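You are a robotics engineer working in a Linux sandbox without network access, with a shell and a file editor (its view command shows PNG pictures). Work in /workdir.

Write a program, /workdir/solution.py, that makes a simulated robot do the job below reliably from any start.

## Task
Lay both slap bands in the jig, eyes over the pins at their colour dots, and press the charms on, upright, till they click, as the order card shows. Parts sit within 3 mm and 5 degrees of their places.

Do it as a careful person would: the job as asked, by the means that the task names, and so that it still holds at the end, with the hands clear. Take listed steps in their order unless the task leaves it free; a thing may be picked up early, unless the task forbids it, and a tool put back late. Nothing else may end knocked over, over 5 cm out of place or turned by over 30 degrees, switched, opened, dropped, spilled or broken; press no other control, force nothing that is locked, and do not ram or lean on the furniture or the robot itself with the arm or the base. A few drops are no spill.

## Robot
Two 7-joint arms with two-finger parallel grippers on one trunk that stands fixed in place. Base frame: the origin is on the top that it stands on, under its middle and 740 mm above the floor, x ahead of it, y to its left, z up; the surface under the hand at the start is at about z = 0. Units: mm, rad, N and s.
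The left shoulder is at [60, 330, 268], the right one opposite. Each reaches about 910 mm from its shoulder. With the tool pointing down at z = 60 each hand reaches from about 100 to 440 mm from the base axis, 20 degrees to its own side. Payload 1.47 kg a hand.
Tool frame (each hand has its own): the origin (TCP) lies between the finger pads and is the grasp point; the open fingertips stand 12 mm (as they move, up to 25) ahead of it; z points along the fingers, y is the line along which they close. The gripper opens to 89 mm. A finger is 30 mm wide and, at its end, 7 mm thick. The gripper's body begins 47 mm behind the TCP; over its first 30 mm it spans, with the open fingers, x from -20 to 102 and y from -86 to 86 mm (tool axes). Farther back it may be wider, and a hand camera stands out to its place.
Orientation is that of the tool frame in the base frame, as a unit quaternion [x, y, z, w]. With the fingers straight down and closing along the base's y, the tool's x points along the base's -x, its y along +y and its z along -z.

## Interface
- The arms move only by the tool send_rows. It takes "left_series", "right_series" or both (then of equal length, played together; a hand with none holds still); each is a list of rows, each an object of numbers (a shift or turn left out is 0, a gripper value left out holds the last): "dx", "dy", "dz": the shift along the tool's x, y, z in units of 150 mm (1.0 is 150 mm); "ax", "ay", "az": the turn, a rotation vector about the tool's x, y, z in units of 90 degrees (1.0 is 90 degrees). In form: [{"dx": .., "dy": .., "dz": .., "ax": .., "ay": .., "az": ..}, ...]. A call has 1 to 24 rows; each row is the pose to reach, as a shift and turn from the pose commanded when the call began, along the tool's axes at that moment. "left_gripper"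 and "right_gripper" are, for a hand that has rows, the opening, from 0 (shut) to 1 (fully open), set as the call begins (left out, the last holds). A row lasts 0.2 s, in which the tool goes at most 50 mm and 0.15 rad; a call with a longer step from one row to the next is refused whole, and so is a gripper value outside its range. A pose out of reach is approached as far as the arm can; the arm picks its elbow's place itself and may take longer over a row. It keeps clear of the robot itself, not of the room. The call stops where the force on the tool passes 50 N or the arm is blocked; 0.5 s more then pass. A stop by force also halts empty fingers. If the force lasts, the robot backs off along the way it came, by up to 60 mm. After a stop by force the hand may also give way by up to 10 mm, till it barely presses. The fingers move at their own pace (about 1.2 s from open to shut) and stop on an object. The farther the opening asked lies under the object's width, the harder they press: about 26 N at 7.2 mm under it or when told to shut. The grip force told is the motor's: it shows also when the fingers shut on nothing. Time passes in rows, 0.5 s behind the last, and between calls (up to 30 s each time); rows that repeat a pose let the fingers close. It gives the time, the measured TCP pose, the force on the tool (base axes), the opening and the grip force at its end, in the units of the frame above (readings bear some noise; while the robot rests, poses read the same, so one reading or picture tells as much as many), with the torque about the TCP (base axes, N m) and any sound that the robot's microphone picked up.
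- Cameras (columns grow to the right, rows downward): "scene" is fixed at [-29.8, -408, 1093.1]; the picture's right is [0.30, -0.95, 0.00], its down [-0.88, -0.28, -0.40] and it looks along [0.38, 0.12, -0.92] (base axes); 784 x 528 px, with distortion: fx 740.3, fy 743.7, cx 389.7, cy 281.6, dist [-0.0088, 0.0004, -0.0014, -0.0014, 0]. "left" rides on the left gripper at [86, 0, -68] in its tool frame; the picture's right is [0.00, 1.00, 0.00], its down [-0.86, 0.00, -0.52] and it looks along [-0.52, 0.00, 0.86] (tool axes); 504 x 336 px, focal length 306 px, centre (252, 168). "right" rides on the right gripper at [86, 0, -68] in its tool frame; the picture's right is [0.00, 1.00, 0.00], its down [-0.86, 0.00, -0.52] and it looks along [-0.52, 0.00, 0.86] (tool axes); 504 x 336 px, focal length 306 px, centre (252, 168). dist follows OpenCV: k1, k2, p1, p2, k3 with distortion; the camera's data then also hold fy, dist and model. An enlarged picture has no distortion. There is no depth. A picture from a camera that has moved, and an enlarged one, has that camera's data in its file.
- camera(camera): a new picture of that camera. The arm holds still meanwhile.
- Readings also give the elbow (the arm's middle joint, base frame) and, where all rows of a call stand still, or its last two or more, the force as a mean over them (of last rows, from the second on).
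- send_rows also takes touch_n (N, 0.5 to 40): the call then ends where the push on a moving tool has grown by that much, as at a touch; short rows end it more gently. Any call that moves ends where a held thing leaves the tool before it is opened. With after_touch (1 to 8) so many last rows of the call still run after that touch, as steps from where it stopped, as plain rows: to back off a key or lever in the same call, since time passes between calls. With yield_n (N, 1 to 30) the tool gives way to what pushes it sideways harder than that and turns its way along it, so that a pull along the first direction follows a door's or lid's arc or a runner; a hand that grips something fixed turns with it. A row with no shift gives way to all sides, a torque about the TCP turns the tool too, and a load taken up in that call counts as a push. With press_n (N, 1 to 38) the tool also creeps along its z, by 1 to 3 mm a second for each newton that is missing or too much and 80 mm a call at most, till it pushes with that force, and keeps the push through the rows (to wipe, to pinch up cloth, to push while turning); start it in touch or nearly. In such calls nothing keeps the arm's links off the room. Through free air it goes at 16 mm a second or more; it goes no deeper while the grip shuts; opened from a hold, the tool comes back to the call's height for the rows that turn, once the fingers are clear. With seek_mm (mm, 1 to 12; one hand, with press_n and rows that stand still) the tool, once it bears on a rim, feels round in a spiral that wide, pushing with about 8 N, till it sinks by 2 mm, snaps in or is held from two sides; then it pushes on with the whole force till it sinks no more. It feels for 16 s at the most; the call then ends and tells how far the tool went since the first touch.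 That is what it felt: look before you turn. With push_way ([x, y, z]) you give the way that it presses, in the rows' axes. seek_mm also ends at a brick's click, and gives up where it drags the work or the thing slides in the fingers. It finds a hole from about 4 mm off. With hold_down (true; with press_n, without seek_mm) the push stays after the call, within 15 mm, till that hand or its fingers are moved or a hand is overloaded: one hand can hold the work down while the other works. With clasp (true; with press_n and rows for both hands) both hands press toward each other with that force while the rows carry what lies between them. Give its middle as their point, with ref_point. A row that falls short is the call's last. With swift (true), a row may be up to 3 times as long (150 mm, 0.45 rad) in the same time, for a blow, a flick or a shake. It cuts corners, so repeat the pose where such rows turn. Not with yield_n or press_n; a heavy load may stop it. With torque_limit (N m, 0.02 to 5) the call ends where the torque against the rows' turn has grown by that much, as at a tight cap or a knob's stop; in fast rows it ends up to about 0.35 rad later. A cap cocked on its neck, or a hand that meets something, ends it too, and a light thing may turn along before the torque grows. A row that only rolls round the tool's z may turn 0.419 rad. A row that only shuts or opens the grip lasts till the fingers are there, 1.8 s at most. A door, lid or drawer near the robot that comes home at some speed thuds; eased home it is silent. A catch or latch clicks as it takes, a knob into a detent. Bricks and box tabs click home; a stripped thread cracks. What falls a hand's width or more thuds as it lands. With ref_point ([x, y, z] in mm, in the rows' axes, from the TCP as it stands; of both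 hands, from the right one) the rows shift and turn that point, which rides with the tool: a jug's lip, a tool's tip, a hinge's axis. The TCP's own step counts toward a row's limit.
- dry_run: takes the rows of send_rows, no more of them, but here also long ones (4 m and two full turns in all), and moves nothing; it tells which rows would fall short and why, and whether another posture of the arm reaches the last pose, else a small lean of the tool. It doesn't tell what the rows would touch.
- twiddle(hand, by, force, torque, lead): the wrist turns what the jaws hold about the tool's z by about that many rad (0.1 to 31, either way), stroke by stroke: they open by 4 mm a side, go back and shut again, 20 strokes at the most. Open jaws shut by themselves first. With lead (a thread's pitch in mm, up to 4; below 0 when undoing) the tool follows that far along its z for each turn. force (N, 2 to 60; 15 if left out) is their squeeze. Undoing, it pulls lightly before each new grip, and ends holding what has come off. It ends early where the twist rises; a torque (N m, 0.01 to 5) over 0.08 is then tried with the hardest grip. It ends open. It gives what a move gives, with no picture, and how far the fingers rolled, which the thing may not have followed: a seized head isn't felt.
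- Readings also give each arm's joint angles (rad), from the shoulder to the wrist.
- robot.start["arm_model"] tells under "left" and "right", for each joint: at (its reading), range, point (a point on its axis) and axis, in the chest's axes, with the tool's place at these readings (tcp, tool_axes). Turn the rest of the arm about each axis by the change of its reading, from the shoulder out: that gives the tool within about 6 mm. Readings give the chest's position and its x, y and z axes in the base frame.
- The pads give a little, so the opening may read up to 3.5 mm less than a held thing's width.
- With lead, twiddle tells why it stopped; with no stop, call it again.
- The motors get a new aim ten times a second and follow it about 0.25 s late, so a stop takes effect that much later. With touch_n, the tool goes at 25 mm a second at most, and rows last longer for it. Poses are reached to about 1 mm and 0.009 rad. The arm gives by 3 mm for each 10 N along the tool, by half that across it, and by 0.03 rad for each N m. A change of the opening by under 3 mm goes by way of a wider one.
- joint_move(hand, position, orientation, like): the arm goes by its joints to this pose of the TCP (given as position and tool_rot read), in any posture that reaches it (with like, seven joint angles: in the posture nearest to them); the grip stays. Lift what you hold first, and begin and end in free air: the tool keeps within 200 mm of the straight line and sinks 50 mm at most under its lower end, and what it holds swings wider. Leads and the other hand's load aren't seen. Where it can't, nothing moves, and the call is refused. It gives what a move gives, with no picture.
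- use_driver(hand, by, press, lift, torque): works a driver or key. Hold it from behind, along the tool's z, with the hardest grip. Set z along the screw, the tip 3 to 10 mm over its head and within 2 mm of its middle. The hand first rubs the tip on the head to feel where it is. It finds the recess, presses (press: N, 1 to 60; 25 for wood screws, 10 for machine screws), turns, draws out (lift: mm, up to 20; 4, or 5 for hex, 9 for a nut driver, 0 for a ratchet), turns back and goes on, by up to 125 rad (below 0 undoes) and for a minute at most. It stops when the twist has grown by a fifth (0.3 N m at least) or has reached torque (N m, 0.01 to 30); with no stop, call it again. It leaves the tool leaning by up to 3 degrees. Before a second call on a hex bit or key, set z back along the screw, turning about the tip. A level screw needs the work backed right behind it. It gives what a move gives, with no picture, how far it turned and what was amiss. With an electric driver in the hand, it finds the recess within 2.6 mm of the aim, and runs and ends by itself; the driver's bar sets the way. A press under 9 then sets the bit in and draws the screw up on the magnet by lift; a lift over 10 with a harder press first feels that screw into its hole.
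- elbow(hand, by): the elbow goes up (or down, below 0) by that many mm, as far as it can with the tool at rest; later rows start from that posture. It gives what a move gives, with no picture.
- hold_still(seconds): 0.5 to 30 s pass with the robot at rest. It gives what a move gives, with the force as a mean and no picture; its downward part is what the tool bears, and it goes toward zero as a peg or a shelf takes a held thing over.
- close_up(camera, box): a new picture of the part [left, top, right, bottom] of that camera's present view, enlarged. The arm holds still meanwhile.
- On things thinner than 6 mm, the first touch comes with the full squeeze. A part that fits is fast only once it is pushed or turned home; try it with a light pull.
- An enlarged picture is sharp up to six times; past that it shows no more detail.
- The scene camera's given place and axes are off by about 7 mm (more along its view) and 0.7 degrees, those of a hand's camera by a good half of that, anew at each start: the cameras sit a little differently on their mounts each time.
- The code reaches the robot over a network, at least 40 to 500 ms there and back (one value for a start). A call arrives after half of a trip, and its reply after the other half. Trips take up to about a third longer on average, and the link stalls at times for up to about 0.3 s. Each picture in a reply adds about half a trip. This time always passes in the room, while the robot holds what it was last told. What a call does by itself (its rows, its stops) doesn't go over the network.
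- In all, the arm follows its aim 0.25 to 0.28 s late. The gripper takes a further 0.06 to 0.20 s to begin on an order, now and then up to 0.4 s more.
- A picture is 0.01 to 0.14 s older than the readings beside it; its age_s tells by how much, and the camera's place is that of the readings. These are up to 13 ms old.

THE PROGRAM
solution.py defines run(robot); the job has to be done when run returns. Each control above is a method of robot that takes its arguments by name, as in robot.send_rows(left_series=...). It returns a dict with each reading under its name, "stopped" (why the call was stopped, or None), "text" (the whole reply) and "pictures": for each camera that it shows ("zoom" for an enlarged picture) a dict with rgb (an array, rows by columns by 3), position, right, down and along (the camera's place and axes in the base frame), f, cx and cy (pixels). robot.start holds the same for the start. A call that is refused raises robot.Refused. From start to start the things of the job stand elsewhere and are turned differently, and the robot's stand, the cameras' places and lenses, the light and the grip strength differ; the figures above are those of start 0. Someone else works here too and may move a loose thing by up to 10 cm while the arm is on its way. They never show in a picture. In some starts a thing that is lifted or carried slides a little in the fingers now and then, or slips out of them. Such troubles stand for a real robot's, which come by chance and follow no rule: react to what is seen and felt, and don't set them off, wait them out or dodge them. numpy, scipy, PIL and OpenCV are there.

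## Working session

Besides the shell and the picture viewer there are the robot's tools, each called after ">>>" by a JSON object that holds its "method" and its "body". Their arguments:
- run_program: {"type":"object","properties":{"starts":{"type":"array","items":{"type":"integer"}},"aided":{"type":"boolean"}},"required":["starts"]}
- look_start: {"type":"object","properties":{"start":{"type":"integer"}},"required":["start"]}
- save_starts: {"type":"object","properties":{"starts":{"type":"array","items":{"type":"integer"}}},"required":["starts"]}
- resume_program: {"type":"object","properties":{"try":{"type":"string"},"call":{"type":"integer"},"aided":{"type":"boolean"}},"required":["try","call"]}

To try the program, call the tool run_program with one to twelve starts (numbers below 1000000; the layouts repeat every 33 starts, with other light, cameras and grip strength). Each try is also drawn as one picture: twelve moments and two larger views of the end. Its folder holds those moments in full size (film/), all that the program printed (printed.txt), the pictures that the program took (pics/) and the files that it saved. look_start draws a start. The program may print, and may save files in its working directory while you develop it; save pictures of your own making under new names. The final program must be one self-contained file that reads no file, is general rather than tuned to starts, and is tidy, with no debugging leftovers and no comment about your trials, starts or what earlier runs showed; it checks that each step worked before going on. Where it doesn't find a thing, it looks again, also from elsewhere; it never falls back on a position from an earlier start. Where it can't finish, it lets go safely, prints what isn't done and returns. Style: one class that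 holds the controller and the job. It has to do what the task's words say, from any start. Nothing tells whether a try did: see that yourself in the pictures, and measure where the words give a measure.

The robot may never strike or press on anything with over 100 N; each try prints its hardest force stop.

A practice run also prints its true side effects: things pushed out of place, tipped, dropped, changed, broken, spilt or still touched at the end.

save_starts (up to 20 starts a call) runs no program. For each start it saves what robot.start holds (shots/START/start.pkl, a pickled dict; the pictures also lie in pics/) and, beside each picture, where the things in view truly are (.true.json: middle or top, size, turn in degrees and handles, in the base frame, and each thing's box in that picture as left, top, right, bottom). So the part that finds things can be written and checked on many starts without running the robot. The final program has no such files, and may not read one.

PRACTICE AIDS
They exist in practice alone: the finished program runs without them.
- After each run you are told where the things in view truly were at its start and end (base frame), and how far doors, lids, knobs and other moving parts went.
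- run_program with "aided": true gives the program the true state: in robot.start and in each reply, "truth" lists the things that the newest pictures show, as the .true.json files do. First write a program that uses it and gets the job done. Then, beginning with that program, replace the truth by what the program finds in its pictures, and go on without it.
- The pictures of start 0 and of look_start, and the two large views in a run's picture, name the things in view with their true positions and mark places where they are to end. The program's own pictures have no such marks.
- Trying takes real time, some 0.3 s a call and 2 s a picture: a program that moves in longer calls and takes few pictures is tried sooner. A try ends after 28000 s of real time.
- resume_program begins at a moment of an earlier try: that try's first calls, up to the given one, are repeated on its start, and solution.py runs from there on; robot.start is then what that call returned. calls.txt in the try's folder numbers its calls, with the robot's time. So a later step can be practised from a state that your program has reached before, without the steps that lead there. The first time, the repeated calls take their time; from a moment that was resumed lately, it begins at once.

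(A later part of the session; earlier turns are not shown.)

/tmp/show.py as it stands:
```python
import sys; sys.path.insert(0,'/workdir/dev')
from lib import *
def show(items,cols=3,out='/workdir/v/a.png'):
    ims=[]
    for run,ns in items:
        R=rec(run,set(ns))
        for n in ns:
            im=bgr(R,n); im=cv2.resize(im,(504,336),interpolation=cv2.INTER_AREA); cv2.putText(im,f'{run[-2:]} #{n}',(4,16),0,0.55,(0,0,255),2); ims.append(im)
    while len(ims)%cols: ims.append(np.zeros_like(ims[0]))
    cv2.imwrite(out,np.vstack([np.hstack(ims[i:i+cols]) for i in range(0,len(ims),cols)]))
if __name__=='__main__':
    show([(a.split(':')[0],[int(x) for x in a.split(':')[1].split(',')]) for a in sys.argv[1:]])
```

View /workdir/v/a.png

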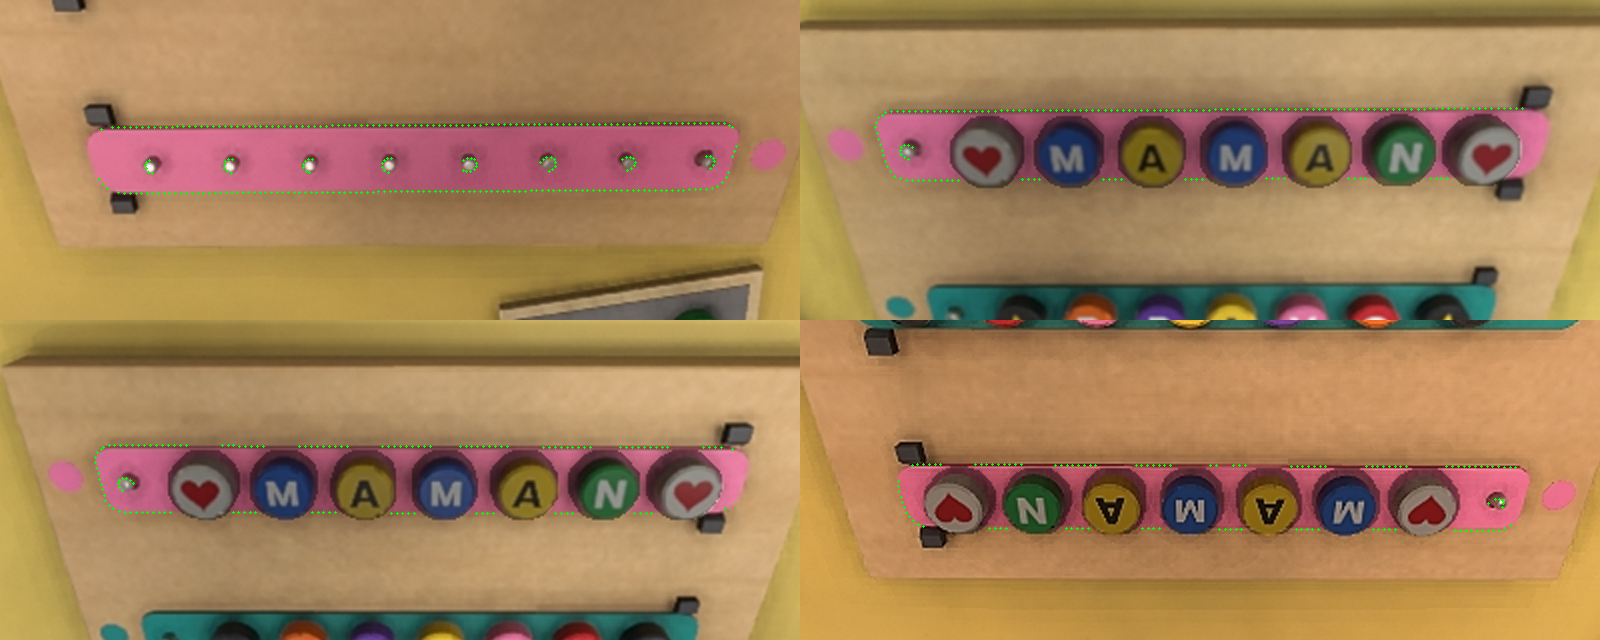

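```bash
cd /workdir; sed -n 829,884p runs/021_start15/log.txt | sed -E 's/\[1.0, .*//; s/\[0\.[0-9], .*//' | cut -c1-200
```

```text
#613 t896.5 hover/travel L12 [312.6, 185.6, 120.0] F
#614 pic _run_code/lay_band left [0, 0, 504, 336]
   fit lay_band BAND 312.5 186.1 24.3 y-163.53 t0.0 d[ 0.  -0.   0.2] s1.00 
#615 t898.5 lay_band/take L4 [311.7, 185.4, 58.8] F
#616 t900.5 lay_band/take L6 [311.7, 185.9, 45.0] F[-0.7, -0.1, 0.5] w35.5 {'touch_n': 5.0} 
#617 t902.0 take/grip L1 [311.9, 185.9, 45.3] F
#619 t904.8 seat_band/travel L5 [351.0, 233.9, 114.6] F
#620 pic lay_band/seat_band left [0, 0, 504, 336]
   fit seat_band BAND 348.1 235.9 94.5 y-163.94 t6.3 d[ 2.2 -2.7  2.3] s0.77 
   fit seat_band BAND 354.0 238.1 94.1 y-164.35 t7.1 d[ 1.9 -3.1  1.9] s0.77 
   fit seat_band BAND 342.8 234.4 94.2 y-163.93 t6.1 d[ 1.7 -2.7  2. ] s0.78 
   fit seat_band BAND 359.7 239.8 94.1 y-164.42 t7.3 d[ 1.9 -3.1  2. ] s0.76 
   fit seat_band BAND 337.4 233.2 93.6 y-164.17 t6.1 d[ 1.2 -3.1  1.4] s0.77 
   fit follow_jig JIG 302.2 220.4 20.4 y-163.55 t0.1 d[-0.   0.1  0.4] s0.88 
#622 t907.4 seat_band/travel L5 [316.8, 184.7, 57.1] F[-2.2, 0.0, 3.2] w25.2  
#623 t908.5 seat_band/settle L2 [316.8, 184.8, 55.8] F[-3.1, -0.2, 3.2] w25.2  
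#624 t910.3 lay_band/seat_band L9 [318.3, 184.5, 52.2] F[-0.6, 0.0, 0.7] w25.1 {'touch_n': 3.0} ["stopped in row 5 (left hand): the force on the tool changed by as much as was asked; the commanded pos
#626 t912.3 seat_band/travel L5 [351.2, 232.8, 107.9] F[-1.0, -0.1, -0.9] w25.1  
#627 pic lay_band/seat_band left [0, 0, 504, 336]
   fit seat_band BAND 344.2 232.9 91.5 y-163.28 t3.8 d[2.  0.6 3.3] s0.97 
   fit seat_band BAND 349.7 234.6 91.8 y-163.35 t3.8 d[2.2 0.5 3.6] s0.96 
   fit seat_band BAND 338.9 231.0 90.8 y-163.04 t4.5 d[1.7 0.9 2.6] s0.94 
   fit seat_band BAND 355.4 236.2 91.8 y-163.24 t4.3 d[2.4 0.5 3.6] s0.97 
   fit seat_band BAND 329.2 228.1 90.3 y-163.09 t4.4 d[5.7 1.  2. ] s0.61 
   fit follow_jig JIG 302.3 220.2 20.2 y-163.51 t0.0 d[0.  0.2 0.2] s0.57 
#629 t915.0 seat_band/travel L5 [321.2, 184.7, 56.4] F[-0.1, 0.5, 0.6] w25.1  
#630 t916.3 seat_band/settle L2 [320.9, 186.5, 56.1] F
#631 t918.0 lay_band/seat_band L9 [319.8, 186.5, 51.8] F[-0.3, 0.2, -0.4] w25.1 {'touch_n': 3.0} ["stopped in row 4 (left hand): the force on the tool changed by as much as was asked; the commanded po
#633 t920.0 seat_band/travel L5 [354.9, 232.4, 100.9] F
#634 pic lay_band/seat_band left [0, 0, 504, 336]
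   fit seat_band BAND 345.5 232.8 86.9 y-164.22 t4.3 d[ 1.1 -1.1  1.6] s0.96 
   fit seat_band BAND 351.1 234.3 87.1 y-164.20 t4.4 d[ 1.3 -1.   1.9] s0.96 
   fit seat_band BAND 339.8 231.1 86.9 y-164.16 t4.0 d[ 1.  -1.1  1.6] s0.94 
   fit seat_band BAND 356.6 235.9 87.4 y-164.21 t4.4 d[ 1.6 -1.   2.2] s0.96 
   fit seat_band BAND 331.8 228.8 87.0 y-164.10 t4.1 d[ 3.5 -1.1  1.6] s0.56 
   fit follow_jig JIG 302.3 220.1 20.2 y-163.47 t0.0 d[0.  0.1 0.2] s0.49 
   fit follow_jig JIG 302.0 220.0 20.2 y-163.48 t0.0 d[0.3 0.1 0.2] s0.48 
#636 t922.6 seat_band/travel L5 [323.3, 184.5, 56.0] F
#637 t923.8 seat_band/settle L2 [323.0, 185.6, 56.6] F
#638 t925.4 lay_band/seat_band L9 [322.7, 185.6, 53.3] F
#639 t935.6 lay_band/seat_band L2 [319.6, 188.0, 48.3] F[-0.9, -1.0, -0.6] w25.1 {'press_n': 4.0, 'seek_mm': 3.0} ['the left tool went since the first touch: [-3.3, 2.3, -4.9]', 'stopped in row 2 (lef
#641 t937.8 seat_band/travel L5 [353.0, 232.9, 94.6] F[-0.3, -0.3, -0.4] w25.1  
#642 pic lay_band/seat_band left [0, 0, 504, 336]
   fit seat_band BAND 342.8 232.3 82.0 y-163.30 t0.3 d[-0.1  0.4  1. ] s0.80 
   fit seat_band BAND 348.5 234.1 81.7 y-163.37 t0.1 d[-0.   0.2  0.7] s0.93 
   fit seat_band BAND 337.1 230.7 82.1 y-163.34 t0.4 d[-0.1  0.4  1.1] s0.75 
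   fit seat_band BAND 354.2 236.0 81.1 y-163.77 t0.3 d[-0.  0. -0.] s0.00 
   fit seat_band BAND 331.2 229.1 81.7 y-163.47 t0.1 d[-0.   0.2  0.7] s0.42 
   fit follow_jig JIG 302.4 219.8 20.2 y-163.35 t0.0 d[0.  0.4 0.2] s0.42 
   fit follow_jig JIG 302.1 219.7 20.3 y-163.37 t0.0 d[0.3 0.3 0.3] s0.45 
#644 t940.4 seat_band/travel L5 [316.8, 184.1, 57.1] F
#645 t942.2 lay_band/seat_band L10 [317.8, 183.2, 53.3] F
#646 t955.4 lay_band/seat_band L2 [313.6, 187.4, 50.9] F[-0.2, 0.7, 0.5] w25.1 {'press_n': 4.0, 'seek_mm': 3.0} ['the left tool went since the first touch: [-4.2, 4.3, -2.4]', 'stopped in row 2 (left 
Setback: the band did not go down over its pin
#648 t958.1 set_down/travel L8 [245.3, 85.3, 66.8] F[-0.3, 0.9, -0.1] w25.1  
#649 t960.7 recover/set_down L9 [247.7, 84.5, 46.2] F[-0.3, 0.8, 0.6] w25.1 {'touch_n': 3.0} 
```

```bash
cd /workdir; f(){ sed -n $2p runs/021_start$1/log.txt | grep -vE "pic |JOINT|park|take_posture" | sed -E 's/ F\[[^]]*\]//' | cut -c1-170; echo; }; f 8 345,420; f 8 572,606; f 12 350,362
```

```text
   survey [0, 0, 1, 1, 2, 2, 2, 3, 4, 4, 5, 6, 7, 8] cpu51.5
   plan_charm d4 left p0 cost0.3 RELAY 329.9 478.8 36.9 y-179.77 t0.0 > 271.6 114.3 31.0 y-45.54 t0.0 cpu0.1
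#341 t456.7 hover/travel L20 [376.1, 350.3, 206.4] w32.0 {'gripper': 0.36} 
#342 t460.9 hover/travel L17 [332.1, 479.5, 100.1] w32.0 {'gripper': 0.36} 
   charm 4 328.1 478.5 16.9 y-80.81 t0.0 s0.997 rim0.87 k1.068 [ 0.01 -0.03]
   plan_charm d4 left p1 cost2.4 slot13 327.1 484.4 35.4 y99.19 t0.0 > 217.3 261.4 51.4 y0.26 t0.0 cpu0.0
#348 t470.8 hover/travel L4 [325.4, 484.7, 100.3] w32.0 {'gripper': 0.36} 
   charm 4 328.1 477.1 16.6 y63.12 t0.0 s0.997 rim0.88 k1.077 [0.03 0.04]
   plan_charm d4 left p1 cost2.4 slot13 327.1 483.3 35.4 y99.12 t0.0 > 217.3 261.4 51.4 y0.26 t0.0 cpu0.0
#350 t472.5 bring_charm/take L3 [329.4, 483.3, 50.2] w32.0 {'gripper': 0.36} 
#351 t473.5 take/settle L2 [328.8, 483.0, 49.3] w32.0  
#352 t475.3 bring_charm/take L6 [327.0, 482.3, 34.8] w32.0 {'touch_n': 5.0} 
#353 t476.5 take/grip L1 [327.0, 482.3, 34.8] w12.1 {'gripper': 0.13} 
#354 t477.7 take/grip L1 [327.0, 482.4, 34.8] w32.3 {'gripper': 0.36} 
Setback: the thing is not in the fingers
#355 t478.9 recover/rise L3 [328.1, 481.5, 98.4] w32.3  
#360 t486.2 search/look_down_on L6 [328.6, 464.3, 258.8] w88.6 {'gripper': 1.0} 
   charm 4 345.0 565.1 13.8 y-81.30 t10.0 s0.997 rim0.87 k1.061 [-0.29 -0.  ]
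   plan_charm d4 left p0 cost0.0 RELAY 291.2 525.7 33.9 y179.77 t0.0 > 271.3 114.8 35.5 y-45.54 t0.0 cpu0.1
#366 t495.2 hover/travel L14 [292.0, 525.8, 99.6] w32.5 {'gripper': 0.36} 
   charm 4 294.0 526.9 4.5 y-118.74 t29.8 s0.996 rim0.97 k1.125 [ 1.17 -0.3 ]
   plan_charm d4 left p0 cost0.0 RELAY 296.2 525.9 33.9 y154.73 t0.0 > 271.5 114.5 43.0 y-45.54 t0.0 cpu0.1
#368 t500.1 bring_charm/take L5 [295.4, 526.1, 48.7] w32.5 {'gripper': 0.36} 
#369 t501.9 bring_charm/take L6 [297.3, 525.1, 33.3] w32.5 {'touch_n': 5.0} 
#370 t503.8 take/grip L1 [297.4, 525.1, 33.2] w20.4 {'gripper': 0.13} 
#372 t508.6 set_down/travel L20 [342.6, 236.1, 83.0] w20.4  
#373 t511.4 set_down/travel L11 [269.0, 115.7, 65.7] w20.4  
#374 t513.8 bring_charm/set_down L9 [272.7, 113.4, 41.2] w20.4 {'touch_n': 3.0} 
#375 t515.0 let_go/grip L1 [272.9, 113.3, 41.8] w31.7 {'gripper': 0.36} 
#376 t516.4 set_down/let_go L4 [272.5, 113.8, 62.6] w31.7  
   plan_charm d4 left p1 cost2.4 slot13 281.3 111.3 28.4 y4.92 t0.0 > 217.3 261.4 51.4 y0.26 t0.0 cpu0.0
#381 t527.7 hover/travel L11 [280.0, 112.2, 101.9] w31.7 {'gripper': 0.36} 
   charm 4 270.1 121.1 8.8 y38.65 t0.0 s0.997 rim0.90 k1.050 [-0.14  0.21]
   plan_charm d4 left p1 cost2.4 slot13 276.7 121.4 28.4 y2.65 t0.0 > 217.3 261.4 51.4 y0.26 t0.0 cpu0.0
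#383 t529.8 bring_charm/take L4 [279.1, 120.0, 41.4] w31.7 {'gripper': 0.36} 
#384 t530.8 take/settle L2 [278.0, 121.3, 42.7] w31.7  
#385 t532.3 bring_charm/take L6 [277.6, 121.2, 36.9] w31.7 {'touch_n': 5.0} ["stopped in row 4 (left hand): the force on the tool changed by as much as was asked; the com
Setback: the fingers came down on something
#386 t533.5 recover/rise L3 [277.9, 120.6, 99.1] w31.7  
#391 t544.4 search/look_down_on L14 [259.4, 120.8, 258.1] w88.6 {'gripper': 1.0} 
   charm 4 270.8 121.4 7.3 y38.88 t0.0 s0.995 rim0.80 k1.061 [0.04 0.01]
   charm 8 306.9 33.7 17.6 y172.49 t0.0 s0.996 rim0.99 k1.053 [0.22 0.08]
   plan_charm d4 left p1 cost2.4 slot13 272.9 127.4 28.4 y74.74 t0.0 > 217.3 261.4 51.4 y0.26 t0.0 cpu0.0
#408 t564.0 hover/travel L11 [274.5, 127.6, 101.7] w32.5 {'gripper': 0.36} 

   refit 295.4 261.1 34.3 y-179.53 t0.5 d[-0.4  0.1  1.3] s1.00 like0.98 [1.0, 1.0, 1.0, 1.0]
   refit 295.4 261.1 34.4 y-179.76 t0.5 d[-0.3 -0.2  1.3] s1.00 like0.98 [1.0, 1.0, 1.0, 1.0]
   refit 295.4 261.1 34.3 y-179.47 t0.5 d[-0.3  0.2  1.3] s1.00 like0.98 [1.0, 1.0, 1.0, 1.0]
   refit 295.4 261.1 34.3 y-179.80 t0.5 d[-0.3 -0.3  1.3] s1.00 like0.98 [1.0, 1.0, 1.0, 1.0]
   inspect slot10 d2 askew-0.02 off[-0.4 -0.3] clickedTrue cpu0.6
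   plan_charm d6 left p0 cost0.0 slot9 449.3 485.3 30.5 y34.97 t0.0 > 323.0 260.9 51.4 y0.26 t0.0 cpu0.1
#529 t741.9 hover/travel L6 [451.1, 482.7, 98.2] w32.1 {'gripper': 0.36} 
   charm 6 448.6 485.0 10.4 y-144.91 t0.0 s0.993 rim0.99 k1.059 [0.12 0.01]
   plan_charm d6 left p0 cost0.0 slot9 448.4 484.9 28.4 y35.09 t0.0 > 323.0 260.9 51.4 y0.26 t0.0 cpu0.1
#531 t743.8 bring_charm/take L3 [447.2, 485.1, 42.4] w32.1 {'gripper': 0.36} 
#532 t745.6 bring_charm/take L6 [447.3, 486.1, 30.5] w32.1 {'touch_n': 5.0} 
#533 t746.6 bring_charm/take L2 [446.9, 485.2, 30.6] w32.1 {'touch_n': 5.0} 
Setback: the fingers came down on something
#534 t747.8 recover/rise L3 [446.9, 484.2, 99.0] w32.1  
#536 t749.5 search/look_down_on L5 [440.0, 478.6, 259.8] w88.6 {'gripper': 1.0} 
   charm 6 448.6 485.2 6.8 y-144.97 t0.0 s0.993 rim0.86 k1.066 [0.16 0.01]
   plan_charm d6 left p0 cost0.2 slot9 449.1 485.5 28.4 y-129.93 t0.0 > 323.0 260.9 51.4 y-164.74 t0.0 cpu0.1
#541 t756.2 hover/travel L20 [446.8, 484.8, 113.5] w31.8 {'gripper': 0.36} 
#542 t757.5 hover/travel L3 [447.5, 487.1, 99.3] w31.8 {'gripper': 0.36} 
   charm 6 448.9 486.4 9.9 y-144.84 t0.0 s0.996 rim1.00 k1.062 [ 0.2  -0.01]
   plan_charm d6 left p0 cost0.2 slot9 448.8 486.3 28.4 y-129.84 t0.0 > 323.0 260.9 51.4 y-164.74 t0.0 cpu0.0
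#544 t759.3 bring_charm/take L3 [447.9, 484.7, 43.0] w31.8 {'gripper': 0.36} 
#545 t760.3 take/settle L2 [449.2, 486.8, 42.1] w31.8  
#546 t762.1 bring_charm/take L6 [449.5, 486.9, 28.8] w31.8 {'touch_n': 5.0} 
#547 t764.0 take/grip L1 [449.2, 487.6, 28.8] w19.7 {'gripper': 0.13} 
#549 t766.7 seat_charm/travel L10 [323.8, 260.2, 98.2] w19.7  
   refit 323.1 260.7 79.6 y179.89 t0.3 d[-0.4 -0.8  0.2] s0.98 like0.97 [1.0, 1.0, 1.0, 0.9]

   inspect slot12 d8 askew0.08 off[0.2 0.3] clickedTrue cpu0.4
   plan_charm d7 left p0 cost0.2 RELAY 386.2 136.5 33.9 y-178.88 t0.0 > 323.6 88.6 33.6 y-42.51 t0.0 cpu0.1
#304 t474.4 hover/travel L12 [384.2, 135.7, 101.1] w32.0 {'gripper': 0.36} 
   charm 7 383.2 136.3 14.8 y95.02 t28.2 s0.987 rim1.00 k1.039 [0.57 0.03]
   plan_charm d7 left p0 cost0.0 RELAY 385.4 136.9 33.9 y-164.31 t0.0 > 323.5 88.5 32.6 y-42.51 t0.0 cpu0.1
#306 t476.9 bring_charm/take L3 [387.3, 137.5, 48.7] w32.0 {'gripper': 0.36} 
#307 t478.2 take/settle L2 [385.4, 137.5, 48.6] w32.0  
#308 t480.3 bring_charm/take L6 [385.7, 137.4, 34.2] w32.0 {'touch_n': 5.0} 
#309 t481.8 take/grip L1 [385.6, 137.4, 34.2] w11.9 {'gripper': 0.13} 
#310 t483.2 take/grip L1 [385.6, 137.4, 34.1] w31.9 {'gripper': 0.36} 
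Setback: the thing is not in the fingers
#311 t484.7 recover/rise L3 [384.8, 136.0, 98.8] w31.9  
```

```bash
cd /workdir; grep -E "^#(384|385|531|532|533|546) " runs/021_start8/log.txt | cut -c1-330; python3 /tmp/show.py 021_start8:382,530,543 021_start12:305 021_start8:367,392
```

```text
#384 t530.8 take/settle L2 [278.0, 121.3, 42.7] F[0.2, -0.5, -0.2] w31.7  
#385 t532.3 bring_charm/take L6 [277.6, 121.2, 36.9] F[-0.2, 0.5, 0.8] w31.7 {'touch_n': 5.0} ["stopped in row 4 (left hand): the force on the tool changed by as much as was asked; the commanded pose now lies on the row's line, as far along as the tool got"]
#531 t743.8 bring_charm/take L3 [447.2, 485.1, 42.4] F[0.5, -0.3, -0.4] w32.1 {'gripper': 0.36} 
#532 t745.6 bring_charm/take L6 [447.3, 486.1, 30.5] F[0.1, -0.5, -0.2] w32.1 {'touch_n': 5.0} 
#533 t746.6 bring_charm/take L2 [446.9, 485.2, 30.6] F[-0.2, -0.3, -0.2] w32.1 {'touch_n': 5.0} 
#546 t762.1 bring_charm/take L6 [449.5, 486.9, 28.8] F[1.0, 0.1, -0.4] w31.8 {'touch_n': 5.0} 
```

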